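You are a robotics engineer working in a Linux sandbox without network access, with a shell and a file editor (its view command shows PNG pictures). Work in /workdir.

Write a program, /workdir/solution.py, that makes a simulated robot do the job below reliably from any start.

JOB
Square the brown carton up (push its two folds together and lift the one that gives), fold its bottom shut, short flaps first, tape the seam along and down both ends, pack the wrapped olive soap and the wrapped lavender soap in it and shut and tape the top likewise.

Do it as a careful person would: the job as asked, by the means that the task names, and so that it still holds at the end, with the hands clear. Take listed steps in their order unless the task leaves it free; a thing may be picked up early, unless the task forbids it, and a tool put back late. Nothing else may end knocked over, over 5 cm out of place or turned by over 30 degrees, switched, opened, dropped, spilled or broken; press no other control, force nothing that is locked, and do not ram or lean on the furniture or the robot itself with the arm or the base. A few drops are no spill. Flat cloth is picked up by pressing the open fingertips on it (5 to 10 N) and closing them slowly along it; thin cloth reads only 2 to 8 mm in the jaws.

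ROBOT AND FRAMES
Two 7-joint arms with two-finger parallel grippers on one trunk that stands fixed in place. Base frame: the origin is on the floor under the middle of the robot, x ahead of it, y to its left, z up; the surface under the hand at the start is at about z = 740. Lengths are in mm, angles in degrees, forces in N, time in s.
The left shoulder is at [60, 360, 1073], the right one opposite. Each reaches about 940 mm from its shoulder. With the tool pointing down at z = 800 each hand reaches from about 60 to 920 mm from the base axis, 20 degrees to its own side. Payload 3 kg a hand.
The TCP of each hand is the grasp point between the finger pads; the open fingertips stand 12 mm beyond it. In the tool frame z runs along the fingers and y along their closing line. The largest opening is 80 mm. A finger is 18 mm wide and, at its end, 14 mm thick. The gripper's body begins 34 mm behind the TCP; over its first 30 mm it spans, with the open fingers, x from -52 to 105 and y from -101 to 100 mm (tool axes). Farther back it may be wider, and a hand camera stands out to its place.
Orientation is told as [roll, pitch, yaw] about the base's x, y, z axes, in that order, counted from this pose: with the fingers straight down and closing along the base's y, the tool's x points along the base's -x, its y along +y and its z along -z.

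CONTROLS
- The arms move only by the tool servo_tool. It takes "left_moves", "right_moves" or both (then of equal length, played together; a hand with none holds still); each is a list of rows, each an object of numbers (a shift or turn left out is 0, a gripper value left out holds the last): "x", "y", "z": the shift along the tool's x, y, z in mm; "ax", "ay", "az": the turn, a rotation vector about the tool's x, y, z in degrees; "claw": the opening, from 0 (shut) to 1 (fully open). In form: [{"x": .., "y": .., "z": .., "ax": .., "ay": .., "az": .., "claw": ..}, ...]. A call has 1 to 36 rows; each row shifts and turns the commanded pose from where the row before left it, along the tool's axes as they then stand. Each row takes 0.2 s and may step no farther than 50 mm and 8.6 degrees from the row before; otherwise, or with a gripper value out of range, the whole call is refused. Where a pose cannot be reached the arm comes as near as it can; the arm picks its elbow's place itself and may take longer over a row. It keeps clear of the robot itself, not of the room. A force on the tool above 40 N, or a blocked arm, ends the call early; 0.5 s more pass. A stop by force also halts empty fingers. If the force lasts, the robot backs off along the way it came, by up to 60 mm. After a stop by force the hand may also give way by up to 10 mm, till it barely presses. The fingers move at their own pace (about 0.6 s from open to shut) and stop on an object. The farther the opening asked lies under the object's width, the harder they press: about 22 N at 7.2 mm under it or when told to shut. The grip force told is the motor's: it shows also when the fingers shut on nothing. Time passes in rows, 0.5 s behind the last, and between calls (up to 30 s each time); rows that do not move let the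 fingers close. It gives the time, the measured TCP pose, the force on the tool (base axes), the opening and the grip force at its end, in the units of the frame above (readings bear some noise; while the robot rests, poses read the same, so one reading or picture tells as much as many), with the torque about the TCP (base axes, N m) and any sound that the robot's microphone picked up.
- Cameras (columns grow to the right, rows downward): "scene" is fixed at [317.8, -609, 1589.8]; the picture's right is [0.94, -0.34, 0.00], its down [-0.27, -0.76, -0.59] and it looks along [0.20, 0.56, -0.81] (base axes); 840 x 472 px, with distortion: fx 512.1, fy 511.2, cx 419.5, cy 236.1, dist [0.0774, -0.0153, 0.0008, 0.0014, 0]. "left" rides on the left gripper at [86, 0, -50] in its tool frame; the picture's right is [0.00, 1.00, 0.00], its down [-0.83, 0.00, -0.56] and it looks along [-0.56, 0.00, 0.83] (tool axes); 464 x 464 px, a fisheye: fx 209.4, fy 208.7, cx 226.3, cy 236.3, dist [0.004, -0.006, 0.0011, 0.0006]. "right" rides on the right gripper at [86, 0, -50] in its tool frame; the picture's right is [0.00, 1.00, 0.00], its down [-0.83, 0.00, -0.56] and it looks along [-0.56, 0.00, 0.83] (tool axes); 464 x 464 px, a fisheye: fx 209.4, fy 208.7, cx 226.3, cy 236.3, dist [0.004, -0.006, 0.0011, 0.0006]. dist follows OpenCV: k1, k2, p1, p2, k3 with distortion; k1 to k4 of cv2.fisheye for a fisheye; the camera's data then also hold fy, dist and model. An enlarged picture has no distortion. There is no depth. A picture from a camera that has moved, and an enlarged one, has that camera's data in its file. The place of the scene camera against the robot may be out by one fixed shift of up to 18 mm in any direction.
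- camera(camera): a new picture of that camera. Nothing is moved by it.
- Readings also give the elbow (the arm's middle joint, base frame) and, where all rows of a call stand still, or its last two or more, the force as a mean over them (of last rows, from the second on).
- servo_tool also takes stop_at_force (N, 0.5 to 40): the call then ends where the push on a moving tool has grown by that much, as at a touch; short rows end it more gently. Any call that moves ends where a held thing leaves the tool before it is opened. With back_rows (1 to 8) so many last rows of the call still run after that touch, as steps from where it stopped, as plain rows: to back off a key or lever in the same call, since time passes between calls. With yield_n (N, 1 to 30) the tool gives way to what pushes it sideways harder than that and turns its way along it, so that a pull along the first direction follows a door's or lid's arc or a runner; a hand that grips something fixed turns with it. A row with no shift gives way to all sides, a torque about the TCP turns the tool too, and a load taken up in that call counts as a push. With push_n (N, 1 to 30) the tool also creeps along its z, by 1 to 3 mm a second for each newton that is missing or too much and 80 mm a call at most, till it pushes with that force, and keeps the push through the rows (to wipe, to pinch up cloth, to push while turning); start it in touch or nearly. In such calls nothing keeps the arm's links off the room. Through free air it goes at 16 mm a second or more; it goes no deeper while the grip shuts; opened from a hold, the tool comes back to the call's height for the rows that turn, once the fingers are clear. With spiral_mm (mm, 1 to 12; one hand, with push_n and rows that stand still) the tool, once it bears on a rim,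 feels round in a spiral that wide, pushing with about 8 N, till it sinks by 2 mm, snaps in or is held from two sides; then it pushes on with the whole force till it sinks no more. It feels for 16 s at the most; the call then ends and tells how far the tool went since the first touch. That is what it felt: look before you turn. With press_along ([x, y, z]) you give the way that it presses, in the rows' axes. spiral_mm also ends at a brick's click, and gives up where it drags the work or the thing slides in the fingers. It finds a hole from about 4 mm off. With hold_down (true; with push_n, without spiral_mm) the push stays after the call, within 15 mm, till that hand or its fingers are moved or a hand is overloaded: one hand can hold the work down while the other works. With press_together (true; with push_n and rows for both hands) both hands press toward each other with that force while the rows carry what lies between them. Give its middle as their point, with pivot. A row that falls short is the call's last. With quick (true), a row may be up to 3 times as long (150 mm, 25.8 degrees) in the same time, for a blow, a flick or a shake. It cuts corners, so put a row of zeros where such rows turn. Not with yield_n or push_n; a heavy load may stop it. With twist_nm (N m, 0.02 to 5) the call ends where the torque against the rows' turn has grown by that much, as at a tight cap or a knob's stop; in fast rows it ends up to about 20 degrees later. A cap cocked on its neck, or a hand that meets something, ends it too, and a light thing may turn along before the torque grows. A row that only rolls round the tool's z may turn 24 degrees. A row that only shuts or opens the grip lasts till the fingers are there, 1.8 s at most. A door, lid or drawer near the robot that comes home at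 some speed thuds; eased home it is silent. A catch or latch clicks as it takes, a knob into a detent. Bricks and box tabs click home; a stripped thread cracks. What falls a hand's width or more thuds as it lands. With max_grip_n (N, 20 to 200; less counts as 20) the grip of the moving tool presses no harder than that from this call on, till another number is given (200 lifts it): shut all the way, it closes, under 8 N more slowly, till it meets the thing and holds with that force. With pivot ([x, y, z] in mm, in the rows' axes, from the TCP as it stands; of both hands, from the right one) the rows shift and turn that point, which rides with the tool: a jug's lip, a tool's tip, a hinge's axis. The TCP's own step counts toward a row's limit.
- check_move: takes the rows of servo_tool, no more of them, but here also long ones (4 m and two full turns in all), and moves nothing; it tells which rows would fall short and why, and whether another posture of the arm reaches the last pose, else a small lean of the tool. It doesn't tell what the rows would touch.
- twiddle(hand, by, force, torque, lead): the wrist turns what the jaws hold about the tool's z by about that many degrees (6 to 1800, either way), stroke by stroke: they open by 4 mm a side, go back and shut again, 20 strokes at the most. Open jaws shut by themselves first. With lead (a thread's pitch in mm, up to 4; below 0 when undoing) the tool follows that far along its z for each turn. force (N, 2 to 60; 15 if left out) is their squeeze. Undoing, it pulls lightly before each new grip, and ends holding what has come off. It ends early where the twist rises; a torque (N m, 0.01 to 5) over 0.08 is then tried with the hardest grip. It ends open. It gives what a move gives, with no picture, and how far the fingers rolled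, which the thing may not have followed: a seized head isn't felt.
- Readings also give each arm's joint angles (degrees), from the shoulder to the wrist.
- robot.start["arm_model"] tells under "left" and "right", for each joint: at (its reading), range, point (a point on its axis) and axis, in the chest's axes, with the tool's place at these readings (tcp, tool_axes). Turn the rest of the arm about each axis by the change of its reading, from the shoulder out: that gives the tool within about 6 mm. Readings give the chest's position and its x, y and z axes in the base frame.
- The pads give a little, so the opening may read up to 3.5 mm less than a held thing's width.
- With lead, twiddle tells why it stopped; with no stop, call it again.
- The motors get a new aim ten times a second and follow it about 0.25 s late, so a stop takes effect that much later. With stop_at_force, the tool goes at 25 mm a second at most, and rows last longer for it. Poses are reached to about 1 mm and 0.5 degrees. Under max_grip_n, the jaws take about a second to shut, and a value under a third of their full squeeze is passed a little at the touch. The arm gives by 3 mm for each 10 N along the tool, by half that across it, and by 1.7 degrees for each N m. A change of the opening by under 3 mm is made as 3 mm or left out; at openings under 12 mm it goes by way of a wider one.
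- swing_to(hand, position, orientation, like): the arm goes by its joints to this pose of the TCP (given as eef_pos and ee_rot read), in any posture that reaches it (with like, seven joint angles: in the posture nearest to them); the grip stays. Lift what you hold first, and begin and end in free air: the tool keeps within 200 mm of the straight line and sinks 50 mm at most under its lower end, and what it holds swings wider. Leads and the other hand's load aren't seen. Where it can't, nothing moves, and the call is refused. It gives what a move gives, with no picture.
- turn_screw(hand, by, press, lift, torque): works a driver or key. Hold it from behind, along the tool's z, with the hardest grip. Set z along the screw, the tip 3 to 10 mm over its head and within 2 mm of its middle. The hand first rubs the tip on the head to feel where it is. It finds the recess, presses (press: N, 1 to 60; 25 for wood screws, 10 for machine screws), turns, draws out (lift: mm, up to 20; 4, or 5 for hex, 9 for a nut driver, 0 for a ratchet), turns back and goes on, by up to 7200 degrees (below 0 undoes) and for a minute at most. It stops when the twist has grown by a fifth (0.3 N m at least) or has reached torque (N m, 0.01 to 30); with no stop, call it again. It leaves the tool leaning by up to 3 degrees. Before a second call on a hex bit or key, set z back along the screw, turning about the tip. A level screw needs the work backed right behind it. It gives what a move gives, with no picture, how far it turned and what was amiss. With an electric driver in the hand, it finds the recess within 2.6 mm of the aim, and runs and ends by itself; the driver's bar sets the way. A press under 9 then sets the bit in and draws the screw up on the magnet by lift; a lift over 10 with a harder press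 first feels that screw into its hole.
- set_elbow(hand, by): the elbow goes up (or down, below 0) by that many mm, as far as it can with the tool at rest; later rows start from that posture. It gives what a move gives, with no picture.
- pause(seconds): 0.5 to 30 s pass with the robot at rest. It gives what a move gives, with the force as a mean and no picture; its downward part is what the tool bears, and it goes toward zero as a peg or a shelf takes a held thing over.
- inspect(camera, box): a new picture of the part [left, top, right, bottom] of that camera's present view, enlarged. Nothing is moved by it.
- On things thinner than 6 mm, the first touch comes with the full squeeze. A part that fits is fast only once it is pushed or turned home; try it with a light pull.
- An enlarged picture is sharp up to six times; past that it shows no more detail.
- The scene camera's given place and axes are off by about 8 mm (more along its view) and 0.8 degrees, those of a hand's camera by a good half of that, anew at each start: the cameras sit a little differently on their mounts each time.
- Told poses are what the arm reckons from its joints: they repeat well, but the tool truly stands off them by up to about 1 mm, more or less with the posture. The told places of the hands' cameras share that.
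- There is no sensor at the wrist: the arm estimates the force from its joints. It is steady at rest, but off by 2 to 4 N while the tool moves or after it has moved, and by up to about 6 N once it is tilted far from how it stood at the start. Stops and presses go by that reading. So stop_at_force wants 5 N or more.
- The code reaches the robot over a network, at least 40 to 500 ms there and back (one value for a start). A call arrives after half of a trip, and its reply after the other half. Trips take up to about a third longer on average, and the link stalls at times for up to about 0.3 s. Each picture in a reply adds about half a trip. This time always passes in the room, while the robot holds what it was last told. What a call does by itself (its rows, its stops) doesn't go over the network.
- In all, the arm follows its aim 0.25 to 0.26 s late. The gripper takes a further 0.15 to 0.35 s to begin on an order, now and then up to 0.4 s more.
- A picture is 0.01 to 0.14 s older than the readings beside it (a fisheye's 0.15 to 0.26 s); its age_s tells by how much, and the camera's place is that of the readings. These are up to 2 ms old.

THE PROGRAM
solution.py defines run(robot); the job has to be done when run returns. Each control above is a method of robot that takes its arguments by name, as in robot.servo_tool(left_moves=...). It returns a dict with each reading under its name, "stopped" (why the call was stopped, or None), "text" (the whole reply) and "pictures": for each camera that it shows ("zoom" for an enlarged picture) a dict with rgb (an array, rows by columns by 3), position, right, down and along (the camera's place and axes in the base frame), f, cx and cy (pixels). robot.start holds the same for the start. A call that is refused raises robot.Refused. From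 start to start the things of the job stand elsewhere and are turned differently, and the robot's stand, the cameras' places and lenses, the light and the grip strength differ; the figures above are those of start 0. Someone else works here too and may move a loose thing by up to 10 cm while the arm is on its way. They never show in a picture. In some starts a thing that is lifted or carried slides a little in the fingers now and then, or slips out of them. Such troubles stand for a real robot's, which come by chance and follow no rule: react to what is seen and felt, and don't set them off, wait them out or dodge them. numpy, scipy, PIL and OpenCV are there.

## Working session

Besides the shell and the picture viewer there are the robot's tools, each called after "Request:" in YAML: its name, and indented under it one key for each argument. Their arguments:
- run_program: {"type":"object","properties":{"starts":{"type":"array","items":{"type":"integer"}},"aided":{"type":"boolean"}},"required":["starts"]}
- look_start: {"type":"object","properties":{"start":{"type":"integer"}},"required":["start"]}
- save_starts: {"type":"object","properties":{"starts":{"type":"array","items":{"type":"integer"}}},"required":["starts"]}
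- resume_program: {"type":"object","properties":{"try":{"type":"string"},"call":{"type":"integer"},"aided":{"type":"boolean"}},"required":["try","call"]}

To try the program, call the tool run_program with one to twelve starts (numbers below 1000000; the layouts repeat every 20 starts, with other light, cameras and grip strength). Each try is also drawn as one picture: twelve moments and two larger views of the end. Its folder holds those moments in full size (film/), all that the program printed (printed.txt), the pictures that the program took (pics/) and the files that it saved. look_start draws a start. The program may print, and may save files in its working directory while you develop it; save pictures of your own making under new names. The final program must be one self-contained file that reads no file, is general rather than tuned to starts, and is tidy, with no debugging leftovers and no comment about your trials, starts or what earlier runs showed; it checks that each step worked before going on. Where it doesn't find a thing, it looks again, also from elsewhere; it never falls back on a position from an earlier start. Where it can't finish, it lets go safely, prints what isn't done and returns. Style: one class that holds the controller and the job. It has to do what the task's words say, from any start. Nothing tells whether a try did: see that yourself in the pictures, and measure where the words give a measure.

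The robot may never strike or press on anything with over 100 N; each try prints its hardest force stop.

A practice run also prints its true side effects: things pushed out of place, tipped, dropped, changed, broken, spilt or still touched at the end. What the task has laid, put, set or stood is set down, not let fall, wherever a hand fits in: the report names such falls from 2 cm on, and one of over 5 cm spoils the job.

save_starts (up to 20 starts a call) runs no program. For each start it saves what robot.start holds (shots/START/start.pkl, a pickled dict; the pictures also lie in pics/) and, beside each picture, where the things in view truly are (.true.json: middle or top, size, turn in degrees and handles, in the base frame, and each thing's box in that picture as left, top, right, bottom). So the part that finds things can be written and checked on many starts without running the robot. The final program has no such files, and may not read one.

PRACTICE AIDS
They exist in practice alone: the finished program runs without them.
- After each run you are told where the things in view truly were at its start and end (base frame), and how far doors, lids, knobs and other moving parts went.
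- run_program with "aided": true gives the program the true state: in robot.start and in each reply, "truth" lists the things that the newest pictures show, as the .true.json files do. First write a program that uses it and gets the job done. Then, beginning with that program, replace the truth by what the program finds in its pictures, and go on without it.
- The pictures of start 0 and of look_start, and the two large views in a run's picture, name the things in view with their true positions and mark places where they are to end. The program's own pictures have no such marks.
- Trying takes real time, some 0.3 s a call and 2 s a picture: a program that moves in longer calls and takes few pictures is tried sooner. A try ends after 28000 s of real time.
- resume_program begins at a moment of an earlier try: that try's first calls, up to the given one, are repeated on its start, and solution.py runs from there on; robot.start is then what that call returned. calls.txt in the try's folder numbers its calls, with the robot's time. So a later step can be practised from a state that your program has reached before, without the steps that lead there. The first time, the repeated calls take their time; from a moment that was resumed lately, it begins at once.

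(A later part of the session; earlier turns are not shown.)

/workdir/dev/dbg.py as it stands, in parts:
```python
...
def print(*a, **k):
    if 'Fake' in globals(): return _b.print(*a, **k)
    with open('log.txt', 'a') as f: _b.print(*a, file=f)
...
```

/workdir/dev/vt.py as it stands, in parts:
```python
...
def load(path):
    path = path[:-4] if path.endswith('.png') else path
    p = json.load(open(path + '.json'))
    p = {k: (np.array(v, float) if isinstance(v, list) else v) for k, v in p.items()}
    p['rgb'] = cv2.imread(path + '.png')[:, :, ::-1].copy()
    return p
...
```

```bash
cd /workdir; cat src/f_tape.py; cat dev/b.py; cat dev/dbg.py; cat tmp/x_drop.py; cat dev/s.sh dev/p.sh
```

```text
    # ---- handling the tape gun ----

    def gun_grip(self, place, height=0):
        return placed(place, GUN_GRIP) + Z * height, down(place[2]) @ rot(Y, -GUN_LEAN)

    def holds_gun(self):
        return self.grips('right') and 17 < self.width('right') < 28

    def see_gun(self):
        self.gun = self.search('right', self.find_gun, self.gun, ahead=70, retrieve=self.retrieve_gun)
        print('gun', self.gun, dbg_true('red tape gun'))  #D

    def retrieve_gun(self, views):
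        """Find a gun that has fallen, and see that it lies ready to be taken; gives its place then."""
        place = self.find_fallen_gun([view for view in views if view['hand'] == 'right'])
        print('fallen', place, TRUTH.get('red tape gun', {}).get('centre'))  #D
        if place is None:
            return None
        self.park_left()
        if gun_pose(place, *place[3:])[1][2, 2] > 0.97 and -100 < wrap(place[2]) < 110:
            return vec(*place[:2], wrap(place[2]))
        return self.lay_gun_flat(place)

    def lay_gun_flat(self, place):
        """Hang a fallen gun from the end of its handle, where it swivels, and draw it out on the table hub up.

        One that was taken edgewise is laid down so, and then tipped over.
        """
        origin, turn = gun_pose(place, *place[3:])
        edgewise = abs(turn[2, 1]) > abs(turn[2, 2])
        closing = heading(turn[:, 2 if edgewise else 1])
        yaw = closing + (90 if abs(wrap(closing + 30)) < 140 else -90)
        goal = self.lying_beside() - vec(0, 25, 0)
        print('lay flat', place, edgewise, closing, yaw, goal)  #D

        def hanging(along, height, pitch=0, roll=0):
            return (placed(goal, (along, -17, height)),
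                    rot(Z, goal[2]) @ rot(Y, -pitch) @ rot(X, -roll) @ down(90 - wrap(closing - yaw)))

        grip = np.maximum(origin + turn @ (-132, -17, 29), (0, -np.inf, TABLE + 16)), down(yaw)
        self.swing('right', (vec(*grip[0][:2], TABLE + 300), grip[1]))
        self.go('right', raised(grip, 50), opening=70)
        self.need(not self.feel('right', grip, force=12, step=5), 'the fingers do not get to the fallen gun')
        self.jaws(0, 'right')
        dbg_gun(self, 'end taken'); dbg_q(self, 'q')  #D
        self.need(self.holds_gun(), 'the fingers miss the fallen gun')
        self.go('right', (vec(*(origin + 40 * turn[:, 0])[:2], TABLE + 300), grip[1]), step=20)
        dbg_gun(self, 'hung')  #D
        self.need(self.glide('right', hanging(200, 300), step=20), 'the right hand does not get through')
        self.go('right', hanging(200, 300, -25), hanging(200, 300, 35), step=20)
        dbg_gun(self, 'leant'); dbg_q(self, 'q')  #D
        self.go('right', *[hanging(200 - 330 * sin(angle), 288 * cos(angle), np.interp(angle, (35, 70), (35, 0)))
                           for angle in range(0, 81, 10)], step=15)
        self.go('right', hanging(-130, 52, 0, 40) if edgewise else hanging(-130, 32), step=5)
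        dbg_gun(self, 'laid'); dbg_q(self, 'q')  #D
        self.jaws(70, 'right')
        position, rotation = self.pose('right')
        self.go('right', (position - 120 * rotation[:, 2], rotation), step=20)
        return goal

    def pick_gun(self):
        self.go('right', self.gun_grip(self.gun, 70), opening=56)
        self.need(not self.feel('right', self.gun_grip(self.gun), force=12, step=5), 'the gun is not where it was')
        self.jaws(0, 'right')
        print('grip', self.state['right_grip_force'])  #D
        self.need(self.holds_gun(), 'the fingers miss the gun')
        self.gun_slip = 0.0

    def handle_gap(self):
        """How far the gun's handle is from the camera of the hand that holds it, going by how wide it looks."""
        view, = self.look('right')
        handle = (view['grey'] < 12) | (likeness(view['chroma'], ['red']) > 0)
        width = np.sum(handle[100:160, 55:405].mean(0) > 0.7)
        print('seat', width, round(11 / math.tan(max(width, 1) / 2 / view['focal'][0]), 1))  #D
        return 11 / math.tan(max(width, 1) / 2 / view['focal'][0])

    def roller(self, along, height, lean, across=0, tilt=0):
        """The gun's roller by the carton, its handle leaning toward the robot and tilted to the left."""
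        offset = TOOL_DOWN @ (vec(*GUN_ROLLER) - GUN_GRIP + X * self.gun_slip)
        position, rotation = tip(self.at(along, across, height), rot(Z, self.carton[2]) @ rot(X, -tilt) @ level(-lean), offset)
        return position, rotation @ rot(Y, -GUN_LEAN)

    def standing_up(self):
        """Poses that raise the gun's handle beside the carton; the roller stays just over the table."""
        return [self.roller(along + across * sin(self.carton[2]), TABLE + 46 - self.rim, 0, across, tilt)
                for along, across, tilt in ((0, -490, 90), (10, -400, 55), (40, -260, 30))]

    def lying_beside(self):
        """The gun's place before it is stood up."""
        yaw = self.carton[2] - 90
        return vec(*placed((*self.standing_up()[0][0][:2], yaw), -vec(*GUN_GRIP))[:2], yaw)

    def carry_gun(self, start, turn_at, goal):
        """Carry the gun level: just over the table where the way is free, else over everything."""
        way = np.vstack([np.linspace(a, b, 8) for a, b in itertools.pairwise(
            (start, vec(*turn_at[:2], start[2]), vec(*turn_at[:2], goal[2]), goal))])
        free = np.minimum(self.fixtures, depth(1 - footprint(standing_shape(self.carton, self.rim, 0, 0, 0))))
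        height = 20 if min(room(free, place, (-153, 153), (-62, 62)) for place in way) > 0 else 290
        print('carry', start, goal, height)  #D
        self.go('right', *[self.gun_grip(place, height) for place in way[[0, 7, 11, 15, 23]]], self.gun_grip(goal, 20),
                step=20)

    def lay_gun(self, start):
        self.carry_gun(start, self.gun_home, self.gun_home)
        self.feel('right', self.gun_grip(self.gun_home, -1), force=10, step=5)
        self.let_go('right', 56, 150)
        self.gun = self.gun_home

    def return_gun(self):
        """See that the gun lies where it was found, wherever it is now."""
        self.rise()
        self.park_left()
        for _ in range(4):
            position, rotation = self.pose('right')
            if self.holds_gun() and rotation[2, 2] < -0.9:
                self.put_down('right')
            elif self.holds_gun():
                self.go('right', (vec(*position[:2], self.rim + 240), rotation), self.roller(0, 50, 0, -180, 20),
                        *self.standing_up()[::-1], step=25)
                self.lay_gun(self.lying_beside())
            self.see_gun()
            if np.abs(self.gun - self.gun_home).max() < 12:
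                return
            self.pick_gun()
            self.lay_gun(self.gun)
        raise RuntimeError('the tape gun does not get back to its place')

    # ---- taping ----

    def holding(self, along, across, height):
        """The left fingertips astride the seam, the wrist leaning out toward the nearer end."""
        return tip(self.at(along, across, height), rot(Z, self.carton[2]) @ rot(Y, 2.5 + along / 11) @ TOOL_DOWN)

    def hold_flaps(self, along, height):
        self.go('left', self.holding(along, 0, height), opening=58)
        self.go('left', self.holding(along, 0, 2), step=8)
        self.go('left', *[self.aim['left']] * 6, loaded=True, push_n=18, hold_down=True)

    def roll(self, points, lean, step, paying_out=False):
        """Take the roller through these points by the seam; tape that is paid out must be heard to leave the roll."""
        self.heard.clear()
        self.go('right', *[self.roller(along, height, lean) for along, height in points], step=step, loaded=True)
        dbg_gun(self, f'rolled to {points[-1]}')  #D
        self.need('rip' in self.heard or not paying_out, 'the tape does not take hold')

    def roll_tape(self, tail):
        """Roll tape up the far end from this height, along the seam and down the near end.

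        The roller bears on the far end through the grip, so a weak grip has to be driven farther against it.
        """
        grip, more = self.width('right'), np.interp(self.state['right_grip_force'], (20, 36), (16, 0))
        self.roll(((130, tail), (112, tail), (105 - more, -6), (113, 20), (104, 20)), 0, 3.5, paying_out=True)
        self.need(self.feel('right', self.roller(104, 0, 0), force=7, step=1.5, loaded=True),
                  'the roller does not meet the carton')
        self.gun_slip += self.pose('right')[0][2] - self.roller(104, 13.5, 0)[0][2]
        dbg_gun(self, f'touch {self.gun_slip:.1f}')  #D
        self.roll(((104, 11), (20, 11)), 0, 8, paying_out=True)
        self.need(self.width('right') < grip + 2, 'the roller is caught')
        self.go('left', self.holding(-85, 0, 30), self.holding(-55, 140, 60), self.holding(80, 190, 70), step=20)
        self.roll(((-30, 11), (-100, 11)), 10, 10, paying_out=True)
        self.go('right', *[self.roller(-100, 11.5, lean) for lean in range(16, 77, 5)], step=20, loaded=True)
        self.hold_flaps(80, 30)
        dbg_q(self, 'q')  #D
        self.roll(((-116, 11.5), (-124, 9), (-129, 2), (-127, -4), (-119, -3), (-116, tail + 11)), 76, 4.5)
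        self.cut_tape(tail + 19)

    def cut_tape(self, height):
        """Raise the handle, the roller bearing on the near end, till the blade meets the tape."""
        self.go('right', self.roller(-113, height - 5, 66), self.roller(-110, height - 1, 57), step=5, loaded=True)
        self.heard.clear()
        for lean in range(52, 35, -4):
            self.go('right', self.roller(-108, height, lean), step=4, loaded=True)
            dbg_gun(self, f'blade {lean}')  #D
            if 'snap' in self.heard:
                break
        self.go('right', self.roller(-155, height, lean), step=8, loaded=True)

    def lay_tape(self):
        """Hold the long flaps down with the left hand and tape them with the right."""
        self.go('right', self.shifted('right', 0, -200, 0))
        self.swing('left', self.holding(-85, 0, 140), elbow_out=20)
        self.hold_flaps(-85, 70)
        dbg(self, 'held', 'right')  #D
        self.see_gun()
        self.need(self.pose('left')[0][2] < self.rim + 30, 'the flaps are not held down')
        self.pick_gun()
        seat = self.handle_gap()
        self.carry_gun(self.gun, self.gun, self.lying_beside())
        # The tape on top must stop short of the bottom's.
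        tail = -48 if self.rim < TABLE + HEIGHT + 10 else -68
        self.go('right', *self.standing_up(), self.roller(145, tail, 0, -110, 25), self.roller(145, tail, 0), step=22)
        dbg_gun(self, 'start')  #D
        self.need(self.handle_gap() < seat + 9, 'the gun has slid in the fingers')
        self.roll_tape(tail)

    def withdraw_gun(self):
        self.go('right', self.roller(-165, -15, 20), self.roller(-130, -10, 10, -165, 18), *self.standing_up()[::-1], step=25)
        self.go('left', self.shifted('left', 0, 0, 120), step=25)
        self.lay_gun(self.lying_beside())

    def check_tape(self):
        """See from both ends that tape lies along the seam and down each end: it stands out from the card beside it."""
        self.see_standing(90, 90)
        self.need(self.flap_angle > 62, 'the tape does not hold the flaps')
        turn = rot(Z, self.carton[2] - 35)
        self.both([[(self.at(side * 190, side * 110, 190), turn @ leaning(hand, 18)) for hand, side in HANDS.items()]])
        views = self.look(*HANDS)

        def contrast(view, line):
            points = placed(self.carton, [[(x, y, z) for x, z in line] for y in (-42, -10, 10, 42)], self.rim)
            layers = sample(view, points, 'chroma')[0][..., 1], np.log(sample(view, points, 'grey')[0] + 2.0)
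            return np.abs([layer[[1, 2]].mean(0) - layer[[0, 3]].mean(0) for layer in layers]).max(0)

        seam = np.maximum(*(contrast(view, [(x, 2) for x in range(-100, 101, 10)]) for view in views))
        ends = [contrast(view, [(side * HALF_LENGTH, z) for z in range(-12, -37, -6)]) for view, side in zip(views, (1, -1))]
        print('tape', (np.percentile(seam, (0, 50)) * 100).round(), (vec(*ends) * 100).round().tolist())  #D
        self.need(np.mean(seam > 0.15) > 0.9 and np.all(np.mean(vec(*ends) > 0.06, axis=1) > 0.7), 'the tape has gaps')

    def tape(self):
        def attempt():
            self.lay_tape()
            with contextlib.suppress(RuntimeError):
                self.withdraw_gun()
            self.persist(self.return_gun)
            self.check_tape()

        def start_again():
            self.persist(self.return_gun)
            self.regain(60, 90)

        self.persist(attempt, start_again, tries=7)

"""build: b.py [final] [until=STEP] [from=RUNPREFIX:STEP]"""
import sys, glob, re, base64, zlib
o = dict(a.split('=') if '=' in a else (a, 1) for a in sys.argv[1:])
src = ''.join(open(f).read() for f in sorted(glob.glob('/workdir/src/*.py')))
if 'final' in o:
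    src = ''.join(l for l in src.splitlines(True) if not l.rstrip().endswith('#D'))
else:
    res = None
    if 'from' in o:
        r, st = o['from'].split(':'); f = glob.glob(f'/workdir/runs/{r}*/state_{st}_*.pkl')[0]
        n = int(re.search(r'_(\d+)\.pkl', f).group(1)); res = (int(st), n, base64.b64encode(zlib.compress(open(f, 'rb').read())).decode())
        print('resume', f.split('/')[-2], 'call', n)
    src += open('/workdir/dev/dbg.py').read() + f"\nRESUME = {res!r}\nUNTIL = {o.get('until')!r}\n"
    if 'extra' in o: src += open(o['extra']).read()
open('/workdir/solution.py', 'w').write(src); compile(src, 'solution.py', 'exec')


import json as _json
np.set_printoptions(precision=1, suppress=True, linewidth=200)
TRUTH = {}
import builtins as _b
def print(*a, **k):
    if 'Fake' in globals(): return _b.print(*a, **k)
    with open('log.txt', 'a') as f: _b.print(*a, file=f)
CALLS = [0]


def dbg_reply(c, control, reply):
    CALLS[0] += 1
    if control in ('servo_tool', 'swing_to'):
        with open('q.txt', 'a') as f: _b.print(CALLS[0], control[:5], round(c.state['clock'], 1), *[f"{h[0]} {c.pose(h)[0].round().astype(int).tolist()} {np.round(c.state[h + '_joint angles']).astype(int).tolist()} {round(c.width(h))}" for h in HANDS], file=f)
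    for ln in reply.get('text', '').split('\n'):
        if ln and not ln.startswith(('clock', 'left_', 'right_', 'chest', 'left joints', 'right joints', 'stopped', 'taken', 'stops so far')) and 'times; it has' not in ln and 'hardest press' not in ln and not ln.startswith('heard: rip'):
            print('   >>', CALLS[0], ln[:160])
    if reply.get('stopped'): print('   STOP', CALLS[0], reply['stopped'][:300 if 'limit' in reply['stopped'] else 75], 'FL', c.force('left').round(), 'FR', c.force('right').round())
    t = reply.get('truth')
    if t and control == 'camera':
        for x in (t['things'] if isinstance(t, dict) else t): TRUTH[x['name']] = x


def dbg_true(name):
    x = TRUTH.get(name)
    return None if x is None else vec(*x['centre'][:2], x['yaw'])


def dbg(c, tag, cam=None):
    s = f"[{CALLS[0]}|{c.state['clock']:.0f}s] {tag}"
    if cam and 'truth' in c.robot.start:
        TRUTH.clear(); c.call('camera', camera=cam); T = TRUTH
        g = lambda n: T.get('brown carton ' + n, {}).get('now', float('nan'))
        k = T.get('brown carton', {})
        s += f" C {k.get('centre')} y{k.get('yaw')} t{k.get('tilt')} W{g('right wall'):.0f}"
        for e in ('bottom', 'top'):
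            s += f" {e[0]}:" + ','.join(f"{g(w + ' ' + e + ' flap'):.0f}" for w in ('left', 'right', 'front', 'back'))
    print(s, 'FL', c.force('left').round(), 'FR', c.force('right').round())


def dbg_q(c, tag):
    print(tag, *[f"{h[0]} {c.pose(h)[0].round()} q{np.round(c.state[h + '_joint angles']).astype(int)}" for h in HANDS])


def dbg_save(c, stage):
    d = {}
    for k, v in c.__dict__.items():
        if k in ('robot', 'state', 'heard'): continue
        d[k] = v
    import pickle
    STEP[0] += 1
    pickle.dump(d, open(f'state_{STEP[0]}_{CALLS[0]}.pkl', 'wb'))
    print(f'== {STEP[0]} {stage} call {CALLS[0]}')


def dbg_flat(c):
    t = dbg_true('brown carton')
    if t is not None:
        t[:2] = placed(t, (75, 0, 0))[:2]; print('flat', c.carton, 'err', wrap(c.carton - t))
    else: print('flat', c.carton)


def dbg_survey(c):
    dbg_flat(c)
    for n, p in list(c.soaps.items()) + [('gun', c.gun)]:
        t = dbg_true('red tape gun' if n == 'gun' else f'wrapped {n} soap')
        print(n, p, 'err', None if t is None else wrap(p[:3] - t, 180))
    print('spot', c.spot, 'leaflet', dbg_true('leaflet'))
    im = np.dstack([(c.ground > 0) * 160, (c.ground > 0) * 160, (c.obstacles < 0) * 255]).astype(np.uint8)
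    for part in flat_shape(c.carton) + [np.vstack(soap_shape(s)) for s in c.soaps.values()] + [placed(c.spot, block((-113, 113), (-78, 78), [0]))]:
        cv2.polylines(im, [cv2.convexHull(cells(part))], True, (255, 255, 255))
    cv2.imwrite('map.png', im[::-1, ::-1])


STEP = [0]


def dbg_steps(c, steps):
    a = 0
    if RESUME:
        import pickle, base64, zlib
        a, CALLS[0], blob = RESUME
        c.__dict__.update(pickle.loads(zlib.decompress(base64.b64decode(blob))))
    STEP[0] = a
    return steps[a:int(UNTIL) if UNTIL else None]


def dbg_box():
    """true (x, y, yaw) of the standing carton's middle"""
    T = TRUTH; k = T.get('brown carton')
    if not k: return None
    P = [T['brown carton ' + w + ' wall']['centre'] for w in ('left', 'right') if 'brown carton ' + w + ' wall' in T]
    if len(P) < 2:
        if 'brown carton back wall' not in T: return None
        P = [k['centre'], T['brown carton back wall']['centre']]
    return vec(*np.mean(P, 0)[:2], k['yaw'])


def dbg_standing(c, found, grade):
    t = dbg_box(); g = lambda n: TRUTH.get('brown carton ' + n, {}).get('now', float('nan'))
    s = '' if t is None else f"err {wrap(found[:3] - t, 180)} W{g('right wall'):.0f}" + ''.join(f" {e[0]}:" + ','.join(f"{g(w + ' ' + e + ' flap'):.0f}" for w in ('left', 'right', 'front', 'back')) for e in ('bottom', 'top'))
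    print(f'[{CALLS[0]}] standing', found, round(grade, 2), s)


def dbg_gun(c, tag):
    s = ''
    if 'truth' in c.robot.start:
        TRUTH.pop('red tape gun', None); c.call('camera', camera='right'); g = TRUTH.get('red tape gun'); p, R = c.pose('right'); R = R @ rot(Y, GUN_LEAN)
        if g:
            a, b = vec(*g['centre']), vec(*g['handles'][0]); d = R.T @ (a - b); turn = math.degrees(math.atan2(d[1], -d[0])) - 10.1
            roll = a + R @ rot(Z, -turn) @ rot(Y, math.degrees(math.atan2(d[2], -d[0]))) @ vec(-141.3, -50.3, 3); K = rot(Z, c.carton[2]); O = c.at(0, 0, 0)
            s = f"true {K.T @ (roll - O)} in-hand {R.T @ (roll - p) - TOOL_DOWN @ (vec(*GUN_ROLLER) - GUN_GRIP)} turn {turn:.1f} pitch {math.degrees(math.atan2(d[2], -d[0])):.1f}"
    print(f'[{CALLS[0]}] {tag}', s, 'FR', c.force('right').round(), 'FL', c.force('left').round(), 'w', c.width('right'), ''.join(s[0] for s in c.heard))


def dbg_fail(c, e):
    import traceback
    _b.print('FAILED', e); print('FAILED', e, [f.name for f in traceback.extract_tb(e.__traceback__)][1:]); dbg_q(c, 'q')


_work = Packer.work
def _w(c):
    _work(c)
    if STEP[0] < 5: return
    k = int(c.gun_home[0] * 7 + c.gun_home[1] * 3) % 6
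    for n in range(3):
        at = (1.0, 1.5, 2.0, 2.5, 3.0, 3.7)[(k + 2 * n + (n == 2)) % 6]
        print('== DROP at', at, CALLS[0])
        try:
            c.go('right', c.shifted('right', 0, -200, 0)); c.swing('left', c.holding(-85, 0, 140), elbow_out=20); c.hold_flaps(-85, 70)
            c.see_gun(); c.pick_gun(); c.carry_gun(c.gun, c.gun, c.lying_beside())
            way = [*c.standing_up(), c.roller(145, -68, 0, -110, 25), c.roller(145, -68, 0)]
            i, f = int(at), at % 1; a, b = way[i], way[i + 1]
            c.go('right', *way[:i + 1], (a[0] + f * (b[0] - a[0]), a[1] @ Rotation.from_rotvec(f * Rotation.from_matrix(a[1].T @ b[1]).as_rotvec()).as_matrix()), step=22)
            c.jaws(80, 'right'); c.go('right', (c.pose('right')[0] - 40 * c.pose('right')[1][:, 2], c.pose('right')[1])); c.jaws(0, 'right')
            c.call('inspect', camera='scene', box=[100, 20, 700, 420])
            c.rise(); c.persist(c.return_gun, tries=2); c.regain(90, 90)
            print('RECOVERED', CALLS[0])
        except RuntimeError as e:
            dbg_fail(c, e); break
Packer.work = _w
#!/bin/sh
# troubles of a batch: s.sh RUN
for d in /workdir/runs/$1*; do echo "#### ${d##*/} $(grep -m1 '^grip' $d/log.txt)"; grep -E 'Trying|FAILED|limit at|left the tool|>>|REFUSED|^tape|grade|packed and' $d/log.txt | grep -v 'heard: snap' | sed -E 's/ +/ /g; s/\.0//g; s/\(the readings.*//; s/; the commanded.*//; s/stopped in //; s/approached as far as the arm can: //' | cut -c1-${2:-130}; done
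#!/bin/sh
# compact view of a run's log: p.sh RUNPREFIX_startN [tail-n]
d=$(ls -d /workdir/runs/${1:-*} | tail -1)
f=$d/log.txt; [ -f $f ] || f=$d/printed.txt
grep -v '^\.\.\.\.' $f | tail -${2:-300} | sed -E 's/\.0([],])/\1/g; s/ +/ /g; s/\. / /g; s/\.\]/]/g; s/the force on the tool changed.*/touch/' | cut -c1-200
```

```bash
cd /workdir; ls runs | tail -20; sh dev/p.sh 062_start0 400 | sed -n '/== 4/,$p' | cut -c1-190 | head -110
```

```text
055_start11
055_start14
055_start6
055_start9
056_start21
056_start23
056_start32
056_start35
056_start36
056_start38
057_start35
058_start36
059_start36
060_start36
061_start36
062_start0
062_start13
062_start21
062_start35
062_start6
```

```bash
cd /workdir; cat dev/off.py; cat tmp/t9.py; nproc
```

```text
import sys, pickle, json, time, glob
exec(''.join(open(f).read() for f in sorted(glob.glob('/workdir/src/*.py'))) + open('/workdir/dev/dbg.py').read())
class Fake: pass
def pic(f):
    p = json.load(open(f[:-4] + '.json')); p['rgb'] = cv2.imread(f)[:, :, ::-1].copy(); return p
def load_run(prefix, stage=None):
    d = sorted(glob.glob(f'/workdir/runs/{prefix}*'))[0]
    r = Fake(); r.start = pickle.load(open('/workdir/shots/0/start.pkl', 'rb')); c = Packer(r)
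    if stage: c.__dict__.update(pickle.load(open(glob.glob(f'{d}/state_{stage}_*.pkl')[0], 'rb')))
    fs = [f for f in sorted(glob.glob(d + '/pics/*.png')) if ('left' in f or 'right' in f) and not f.split('/')[-1].startswith('000')]
    return c, {f.split('/')[-1][:-4]: f for f in fs}
def V(c, f): return c.view('left' if 'left' in f.split('/')[-1] else 'right', pic(f))
def overlay(c, f, parts, size=460, col=(255, 255, 0)):
    v = V(c, f); P = np.vstack(parts); m = (P.min(0) + P.max(0)) / 2; r = np.linalg.norm(P - m, axis=1).max() * 1.15
    R = axes(m - v['position'], v['axes'][:, 0]); fo = size / 2 * np.linalg.norm(m - v['position']) / r
    g = (np.arange(size) - size / 2) / fo; rays = np.stack(np.broadcast_arrays(g[None, :], g[:, None], 1.0), -1) @ R.T
    v['bgr'] = cv2.imread(f); im, shown = sample(v, v['position'] + rays, 'bgr'); im = im.copy(); im[~shown] //= 2
    for p in parts:
        l = (p - v['position']) @ R; uv = l[:, :2] / l[:, 2:] * fo + size / 2
        cv2.polylines(im, [cv2.convexHull(np.rint(uv * 16).astype(np.int32))], True, col, 1, cv2.LINE_AA, 4)
    return im
exec(open('/workdir/dev/off.py').read())
c, P = load_run('061_start36'); c.__dict__.update(pickle.load(open(glob.glob('runs/056_start36/state_4_*.pkl')[0], 'rb')))
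ims = []
for ks in ((231, 236, 240), (276, 280, 284)):
    fs = [P[f'{k}_right'] for k in ks]; vs = [V(c, f) for f in fs]; t = time.time()
    print('flat:', c.find_gun(vs), c.find_gun(vs[:2])); p = c.find_fallen_gun(vs); print(p, time.time() - t)
    o, T = gun_pose(p, *p[3:]); print(o + T @ (0, 0, 29), o + T @ (-95, -17, 29))
    ims.append(np.hstack([overlay(c, f, gun_shape(p), 300) for f in fs]))
print(c.find_gun([V(c, P['226_right'])]))
cv2.imwrite('tmp/a.jpg', np.vstack(ims))
2
```

```bash
cd /workdir; sh dev/p.sh 062_start0 1000 | grep -n '== ' ; sh dev/p.sh 062_start0 1000 | sed -n '/^== 4/,$p' | cut -c1-170 | head -100; ls runs/062_start0 runs/062_start0/pics | head -30
```

```text
3:== 3 squaring the carton up call 82
17:== 4 folding the bottom shut call 133
== 4 folding the bottom shut call 133
[138|300s] held C [555, 40, 866] y9.0 t90 W87 b:90,90,90,90 t:0,-0,2,1 FL [-3 0 15] FR [-0 -0 -1]
gun [ 540.1 -585.1 10.4] [ 539 -586 10]
grip 21.8
seat 252 16.0
carry [ 540.1 -585.1 10.4] [ 571.8 -243.1 -78.8] 20
[150] start true [148.3 2.4 -67.8] in-hand [-0.3 2.6 4.2] turn 0.8 pitch 1.4 FR [-0 1 -6] FL [-2 -0 18] w 22.1 
seat 252 16.0
[155] rolled to (104, 20) true [106.5 -10.8 18.3] in-hand [-1.9 1.5 -8.7] turn 0.5 pitch -2.8 FR [-1 2 -8] FL [-2 -1 18] w 22.1 r
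 STOP 156 stopped in row 7 (right hand): touch
[157] touch 2.1 true [106.2 -10.8 13.3] in-hand [-2.2 1.1 -9.1] turn 0.4 pitch -2.9 FR [-0 2 -3] FL [-1 -0 17] w 22.1 r
 >> 158 heard: snap
[159] rolled to (20, 11) true [19.9 -7.8 13.7] in-hand [-1.9 -0.3 -9.1] turn 0.0 pitch -2.8 FR [-1 2 1] FL [-0 -0 16] w 22.1 s
Trying again, as the tape does not take hold.
 REFUSED left [ 450 380 1100] it found no way there; nothing moved
q l [ 464 91 1060] q[ 28 -12 7 134 -3 54 47] r [ 602 114 1114] q[ 49 24 -24 97 91 74 64]
carry [ 571.4 -241 -78.8] [ 542.4 -585.9 8.8] 20
gun [ 544.2 -583.7 8.8] [ 544 -585 9]
[176] standing [546.8 118 10.1 53.6 3 ] 0.89 err [ 0.3 -0 1.1] W87 b:90,90,53,53 t:0,-0,1,2
[181|406s] held C [555, 41, 866] y9.0 t90 W87 b:90,90,90,90 t:0,-0,2,1 FL [-4 0 17] FR [ 2 -0 -2]
gun [ 544.7 -584.4 9.3] [ 544 -585 9]
grip 22.3
seat 252 16.0
carry [ 544.7 -584.4 9.3] [ 572.9 -231.5 -79.9] 20
[193] start true [146.1 2.2 -67.1] in-hand [1 0.4 4.5] turn 0.1 pitch 1.3 FR [-1 2 -7] FL [-2 -0 18] w 22.1 s
seat 252 16.0
[198] rolled to (104, 20) true [104.7 -2.6 19 ] in-hand [-1.3 -0.4 -1.1] turn -0.2 pitch -0.3 FR [-2 1 -7] FL [-2 -0 18] w 22.1 rr
 STOP 199 stopped in row 7 (right hand): touch
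[200] touch 0.9 true [106.4 -2.9 13.4] in-hand [-1.2 1.8 -1.5] turn 0.6 pitch -0.5 FR [-2 1 -3] FL [-1 -1 17] w 22.1 rrr
[202] rolled to (20, 11) true [22.2 -1.9 13.4] in-hand [-1.2 0 -2.6] turn 0.1 pitch -0.9 FR [1 1 2] FL [-1 -1 17] w 22.1 rr
[205] rolled to (-100, 11) true [-94.5 -2.8 13.6] in-hand [-1.4 2.1 -2.2] turn 0.5 pitch -0.7 FR [2 2 3] FL [ 1 -1 0] w 22.1 rrr
q l [628 132 931] q[ 28 24 -9 105 10 59 25] r [ 284 67 1004] q[ 62 -9 -10 160 144 61 -62]
[211] rolled to (-116, -57) true [-125.2 -6.3 -77.3] in-hand [ 2.7 -15 -7.4] turn -4.9 pitch -2.3 FR [-7 -0 -4] FL [ 2 -0 18] w 23.5 rr
[214] blade 52 true [-123.1 -6.5 -64 ] in-hand [ 3 -17.1 -7.7] turn -5.6 pitch -2.4 FR [-5 1 -8] FL [ 0 0 18] w 24.0 
 >> 215 heard: snap
[216] blade 48 true [-125.5 -8.5 -62.6] in-hand [ 4.5 -18.3 -9.4] turn -5.9 pitch -3.0 FR [-4 1 -8] FL [ 1 -0 18] w 24.0 s
 STOP 218 stopped in row 25 (right hand): the held thing left the tool; the commanded FL [ 0 -0 18] FR [ 0 1 -2]
 fallen (0, 0) [ 516.4 -119.5 298.1 10.6 -1.5] 0.78
 fallen (180, 0) [ 521.7 -105.6 316.1 153 -4 ] 0.6
 fallen (0, 40) [ 538.9 -106.3 251.8 -5 4.3] 0.61
 fallen (180, 40) [ 552.4 -109.3 288.4 178.4 12.2] 0.48
 fallen (90, -7) [ 529.2 -105.8 301.2 89.2 -6.2] 0.65
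 fallen (-90, -21) [ 544.1 -105.3 222.1 -73.9 -23.8] 0.47
 fallen (-90, 49) [ 556.5 -170.8 68.6 -90.7 49.7] 0.5
fallen [ 516.4 -119.5 298.1 10.6 -1.5] [511, -122, 769]
gun [ 512.4 -122.1 -61.6] [ 511 -122 -62]
grip 22.2
carry [ 512.4 -122.1 -61.6] [ 542.4 -585.9 8.8] 290
 >> 244 heard: thud
 STOP 244 stopped in row 25 (right hand): the held thing left the tool; the commanded FL [ 0 -1 0] FR [-2 0 -0]
Trying again, as the right hand does not get through.
 fallen (0, 0) [554.6 479.8 320 -14.6 -11.5] 0.42
 fallen (180, 0) [510.9 569.9 268.7 188.2 -7.1] 0.39
 fallen (0, 40) [ 723.2 1086.7 29.2 -200.5 142.1] 0.0
 fallen (180, 40) [497.9 552.1 352.8 254 35.9] 0.42
 fallen (90, -7) [454 524.4 190.3 115.2 -5.9] 0.34
 fallen (-90, -21) [469.1 503.6 345.5 -87.9 -25.4] 0.23
 fallen (-90, 49) [498.1 486.9 9.1 -87.6 64 ] 0.22
 fallen (0, 0) [ 287.1 -483.7 50.2 -8.4 9.7] 0.2
 fallen (180, 0) [ 277.9 -483 75.7 211.9 -5.6] 0.44
 fallen (0, 40) [ 246.1 -430.4 354.3 14.9 27.1] 0.16
 fallen (180, 40) [ 283.8 -455.8 93.4 211.2 26.9] 0.49
 fallen (90, -7) [ 350.7 -397.1 269.4 79.2 -6 ] 0.24
 fallen (-90, -21) [ 268 -481.8 31.5 -86.4 -19.5] 0.28
 fallen (-90, 49) [ 303.1 -426 243.4 -119.8 59.5] 0.28
 fallen (0, 0) [ 271.2 -303.3 23.6 -0.8 0.5] 0.15
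 fallen (180, 0) [ 345.8 -226.8 296.4 180.6 4.6] 0.23
 fallen (0, 40) [ 216.1 -235.6 351.4 0.3 -2 ] 0.16
 fallen (180, 40) [ 311.5 -203.2 322.4 188.3 15 ] 0.17
 fallen (90, -7) [ 244.9 -182.7 324.3 86.9 -6.5] 0.16
 fallen (-90, -21) [ 256.9 -269.9 333.6 -85.9 -21 ] 0.21
 fallen (-90, 49) [ 304 -222.3 149.9 -89.7 49.1] 0.14
fallen None [340, -369, 767]
 fallen (0, 0) [544.7 468.9 318.7 -24.5 -13.6] 0.44
 fallen (180, 0) [525.6 543.8 216.8 178.7 -7.2] 0.51
 fallen (0, 40) [ 428 1198.8 -53.6 -300 105.2] 0.0
 fallen (180, 40) [544.8 575.7 349.2 256.3 36.8] 0.42
 fallen (90, -7) [516.4 522.5 211.7 154.2 -10.5] 0.52
 fallen (-90, -21) [465.9 529.1 346.5 -99.1 -8.3] 0.32
 fallen (-90, 49) [ 549.2 570.5 -6.8 -103.7 45.4] 0.39
 fallen (0, 0) [ 288.2 -481.2 43.4 -10.7 10.9] 0.21
 fallen (180, 0) [ 276.4 -468.9 78.9 213.1 3 ] 0.47
 fallen (0, 40) [ 190.6 -466.7 390.8 88.2 -0.7] 0.2
 fallen (180, 40) [ 285.4 -455.7 95.6 210.6 28.5] 0.49
 fallen (90, -7) [ 210.4 -606.6 98.9 95.5 78.3] 0.0
 fallen (-90, -21) [ 260.8 -482.8 21.3 -82.6 -12.2] 0.28
 fallen (-90, 49) [ 281.6 -407.5 220.4 -82.2 51.3] 0.23
 fallen (0, 0) [ 268.9 -306.8 23.1 -0.9 0.4] 0.15
 fallen (180, 0) [ 270.5 -319.7 61.6 212.9 -13.9] 0.26
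 fallen (0, 40) [ 5.1 -198.2 429.9 4.6 -65.9] 0.0
 fallen (180, 40) [ 260.3 -255.1 43.7 209.8 21 ] 0.13
 fallen (90, -7) [ 286.5 -317.9 93.3 109.5 -5.6] 0.21
 fallen (-90, -21) [ 260.1 -269.1 331.3 -87.1 -20.9] 0.23
 fallen (-90, 49) [ 307.2 -223.8 149.7 -88.3 49.4] 0.14
fallen None [340, -369, 767]
 fallen (0, 0) [519.6 500.3 320.5 -7.3 -10.1] 0.34
 fallen (180, 0) [526.5 538.7 216.8 177.7 -7.7] 0.49
 fallen (0, 40) [ 470.3 1047.8 0.6 -183.8 88.5] 0.0
 fallen (180, 40) [532.1 566.3 350.8 256.8 34.7] 0.43
 fallen (90, -7) [512.3 514.5 213.5 155 -11.1] 0.5
runs/062_start0:
calls.txt
film
film.png
log.txt
map.png
pics
printed.txt
q.txt
solution.py
state_1_13.pkl
state_2_45.pkl
state_3_82.pkl
state_4_133.pkl

runs/062_start0/pics:
000_left.json
000_left.png
000_right.json
000_right.png
000_scene.json
000_scene.png
004_left.json
004_left.png
006_right.json
006_right.png
009_left.json
009_left.png
010_right.json
010_right.png
```

```bash
cd /workdir; for s in 0 6 13 21 35; do echo "## $s"; grep -E '^fallen|DROP|RECOVERED|FAILED|lay flat' runs/062_start$s/log.txt | uniq -c | cut -c1-150 | head -24; ls runs/062_start$s/pics | grep right.png | tr '\n' ' ' | sed 's/_right.png//g' | cut -c1-700; echo; done
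```

```text
## 0
      1 fallen [ 516.4 -119.5  298.1   10.6   -1.5] [511.0, -122.0, 769.0]
     42 fallen None [340.0, -369.0, 767.0]
      1 FAILED a thing cannot be found any more ['tape', 'persist', 'start_again', 'persist', 'return_gun', 'see_gun', 'search']
000 006 010 015 064 076 105 122 136 147 157 166 173 176 182 186 188 191 193 196 210 216 222 225 231 235 237 240 242 244 248 254 258 260 267 273 277 281 285 296 301 306 310 315 319 324 329 333 337 343 347 351 356 361 365 370 374 378 385 390 394 398 404 408 412 417 421 425 431 435 439 444 448 452 458 462 466 472 477 482 486 491 495 499 504 509 513 518 522 526 531 536 540 545 549 553 559 565 569 573 578 582 586 592 596 600 605 609 613 618 622 627 632 636 640 646 651 655 660 665 669 673 678 682 686 692 696 700 705 709 713 718 722 726 733 738 742 746 751 755 759 764 769 773 778 782 786 791 795 799 804 809 813 819 824 828 832 837 841 845 851 855 859 864 868 872 877 881 885 890 894 899 

## 6
      1 == DROP at 2.5 301
      1 fallen [649.7 -19.1 244.8 -93.5  47.8] [685.0, -17.0, 827.0]
      1 lay flat [649.7 -19.1 244.8 -93.5  47.8] True -22.648728133214973 67.35127186678503 [ 597.2 -265.9  -80.4]
      1 fallen [591.2 525.5 205.  150.8  -9.9] [840.0, -445.0, 789.0]
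      1 lay flat [591.2 525.5 205.  150.8  -9.9] False 109.56765041287514 199.56765041287514 [ 597.2 -265.9  -80.4]
      1 FAILED the right hand does not get through ['persist', 'return_gun', 'see_gun', 'search', 'retrieve_gun', 'lay_gun_flat', 'go', 'need']
000 005 010 014 086 098 126 142 156 166 176 185 192 195 201 204 206 210 222 227 242 248 252 257 260 263 275 280 286 290 295 298 300 304 306 308 311 318 321 323 336 341 345 355 371 374 378 383 387 391 398 404 409 413 417 

## 13
      1 == DROP at 1.0 209
      1 fallen [ 551.3 -137.3  292.9   10.    -1.4] [547.0, -138.0, 769.0]
      1 RECOVERED 264
      1 == DROP at 2.0 264
      1 fallen [546.9 521.1 213.1 164.6  -8.9] [770.0, -88.0, 767.0]
      1 lay flat [546.9 521.1 213.1 164.6  -8.9] False 120.60855841154101 30.60855841154101 [ 569.1 -268.   -78.6]
      1 fallen [544.5 520.8 211.  160.3  -9.2] [770.0, -88.0, 767.0]
      1 lay flat [544.5 520.8 211.  160.3  -9.2] False 117.70061507629336 27.70061507629336 [ 569.1 -268.   -78.6]
      1 FAILED the right hand does not get through ['persist', 'return_gun', 'see_gun', 'search', 'retrieve_gun', 'lay_gun_flat', 'go', 'need']
000 005 010 014 078 090 118 134 148 158 168 177 184 187 193 197 199 202 204 206 210 217 220 222 235 241 245 255 271 276 280 285 289 300 305 314 330 335 339 343 354 359 363 367 

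## 21
      1 == DROP at 2.0 218
      1 fallen [637.  -41.  251.9 -92.8  50.1] [668.0, -43.0, 827.0]
      1 lay flat [637.  -41.  251.9 -92.8  50.1] True -15.948630147049824 74.05136985295017 [ 585.7 -264.6  -81.2]
      1 fallen [ 803.6 -581.1  229.5  188.   -10.8] [710.0, -531.0, 838.0]
      1 lay flat [ 803.6 -581.1  229.5  188.   -10.8] False 140.9769124577321 50.97691245773211 [ 585.7 -264.6  -81.2]
      1 FAILED the right hand does not get through ['persist', 'return_gun', 'see_gun', 'search', 'retrieve_gun', 'lay_gun_flat', 'go', 'need']
000 005 010 015 061 075 087 099 127 143 157 167 177 186 193 196 202 206 208 211 213 215 219 225 229 231 233 246 252 256 265 282 287 291 295 302 308 313 317 322 

## 35
      1 == DROP at 2.5 208
      3 fallen None [656.0, -45.0, 827.0]
      1 fallen [686.2 -17.9 375.4 191.1  56.2] [656.0, -45.0, 827.0]
      1 lay flat [686.2 -17.9 375.4 191.1  56.2] False -83.88727265515593 6.112727344844075 [ 513.6 -262.5  -71.8]
      1 fallen [ 694.    -5.    32.4 -149.1   55.9] [664.0, -69.0, 827.0]
      1 lay flat [ 694.    -5.    32.4 -149.1   55.9] False -84.0216949409236 5.978305059076405 [ 513.6 -262.5  -71.8]
      1 FAILED the fingers miss the fallen gun ['persist', 'return_gun', 'see_gun', 'search', 'retrieve_gun', 'lay_gun_flat', 'need']
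000 006 010 015 077 091 119 135 149 159 169 179 185 189 194 198 200 204 206 208 211 218 221 223 226 239 244 249 258 275 280 284 288 294 298 302 308 312 316 321 326 330 336 343 348 352 356 363 
```

```bash
cd /workdir; cat > tmp/t10.py <<'E'
import cv2, numpy as np
rows=[]
for s,ks in (('0',(254,258,260)),('13',(276,280,285)),('35',(239,244,249)),('21',(287,291,295))):
    import glob
    rows.append(np.hstack([cv2.imread(f'runs/062_start{s}/pics/{k:03d}_right.png')[:340] for k in ks]))
cv2.imwrite('tmp/a.jpg', np.vstack(rows))
E
python3 tmp/t10.py; grep -n 'camera\|inspect' runs/062_start0/calls.txt | sed -n '38,52p' | cut -c1-100
```

```text
182:182 406.1 s camera
185:185 410.4 s camera
190:190 421.0 s camera
193:193 435.8 s camera
195:195 437.7 s camera
198:198 448.7 s camera
200:200 451.5 s camera
202:202 455.3 s camera
205:205 464.4 s camera
211:211 480.1 s camera
214:214 486.3 s camera
216:216 488.7 s camera
223:223 507.4 s camera
227:227 514.2 s camera
228:228 514.7 s camera
```

View /workdir/tmp/a.jpg

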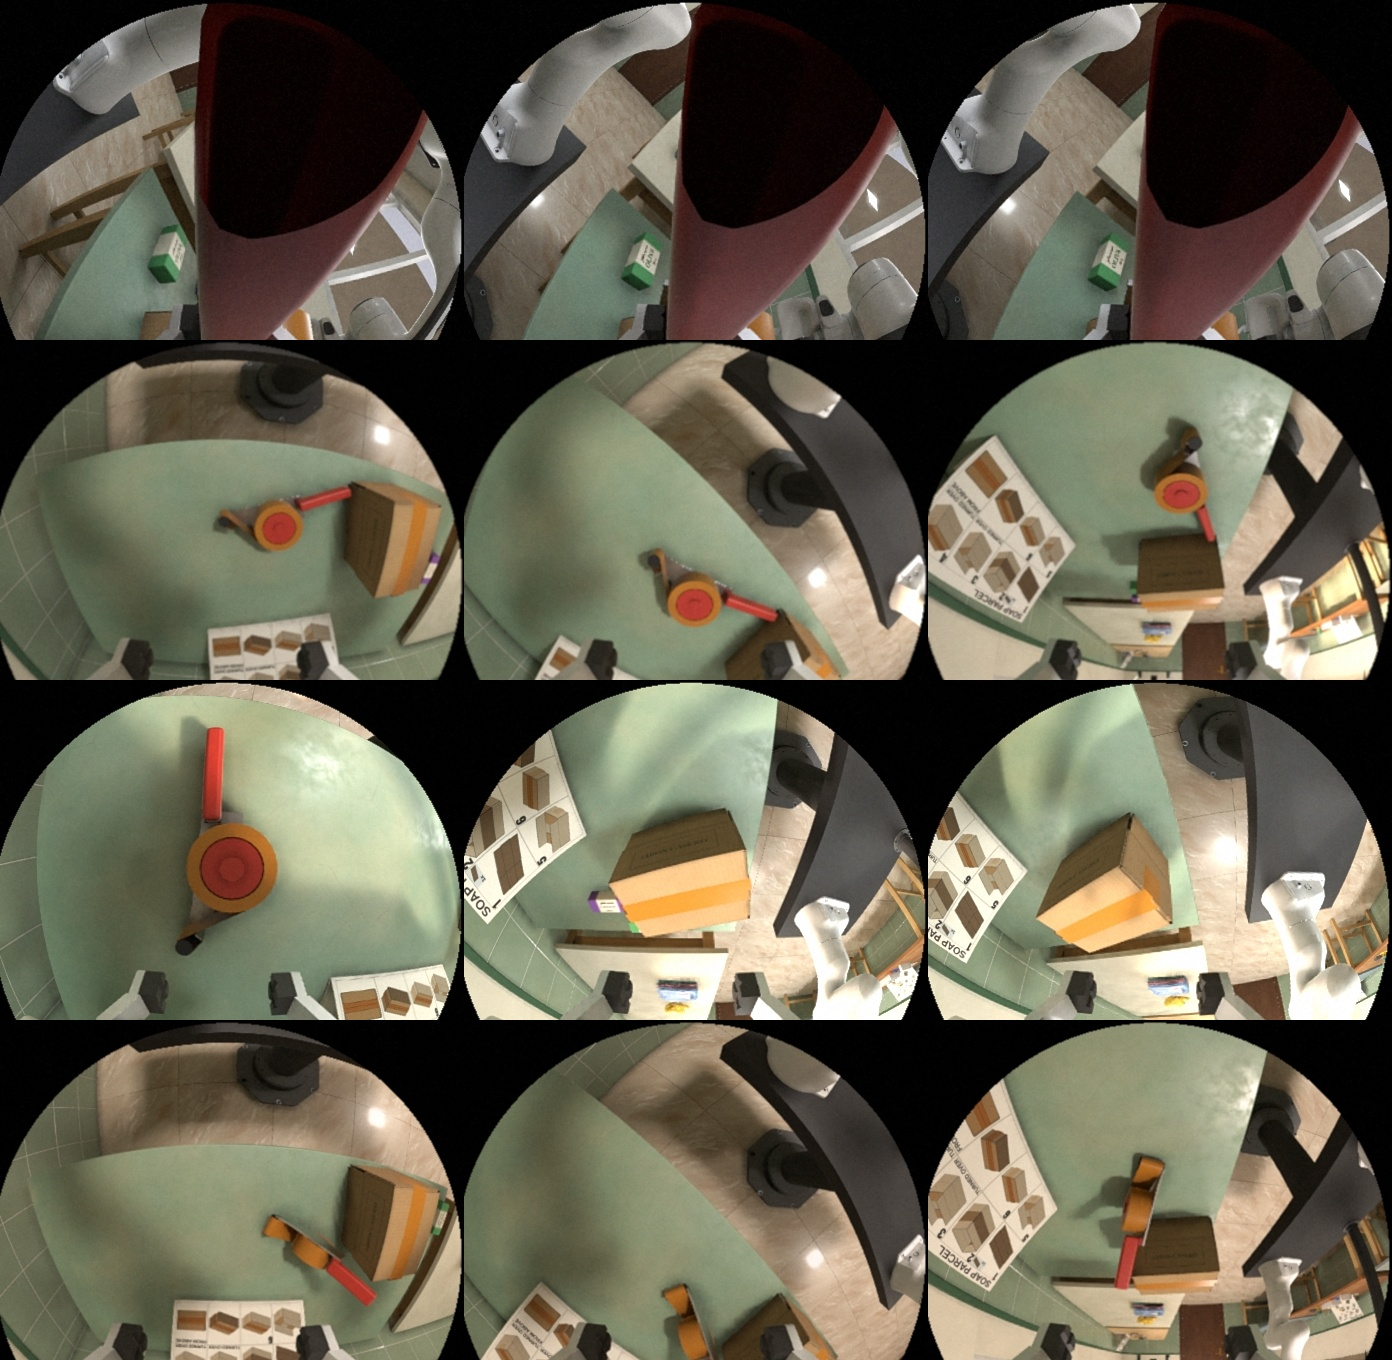

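```bash
cd /workdir; cat > tmp/t10.py <<'E'
import cv2, numpy as np, json, glob
rows=[]
for s in ('0','6','13','21','35'):
    fs=sorted(glob.glob(f'runs/062_start{s}/pics/*_right.json'))
    P=[np.array(json.load(open(f))['position']) for f in fs]
    tr=[[f.split('/')[-1][:3] for f in fs[i:i+3]] for i in range(len(fs)-2) if abs(P[i][0]-414)<15 and abs(P[i][1]+280)<15 and P[i][2]>1150]
    print(s, tr[:9])
E
python3 tmp/t10.py
```

```text
0 [['006', '010', '015'], ['273', '277', '281'], ['301', '306', '310'], ['315', '319', '324'], ['329', '333', '337'], ['343', '347', '351'], ['356', '361', '365'], ['370', '374', '378'], ['390', '394', '398']]
6 [['005', '010', '014'], ['383', '387', '391'], ['409', '413', '417']]
13 [['005', '010', '014'], ['276', '280', '285'], ['335', '339', '343'], ['359', '363', '367']]
21 [['005', '010', '015'], ['287', '291', '295'], ['313', '317', '322']]
35 [['006', '010', '015'], ['280', '284', '288'], ['294', '298', '302'], ['308', '312', '316'], ['321', '326', '330'], ['348', '352', '356']]
```

```bash
cd /workdir; cat > tmp/t10.py <<'E'
import cv2, numpy as np
rows=[]
for s,ks in (('0',(301,306,310)),('13',(335,339,343)),('35',(280,284,288)),('6',(409,413,417))):
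    rows.append(np.hstack([cv2.imread(f'runs/062_start{s}/pics/{k:03d}_right.png')[:340] for k in ks]))
cv2.imwrite('tmp/a.jpg', np.vstack(rows))
E
python3 tmp/t10.py
```

```text
(no output)
```

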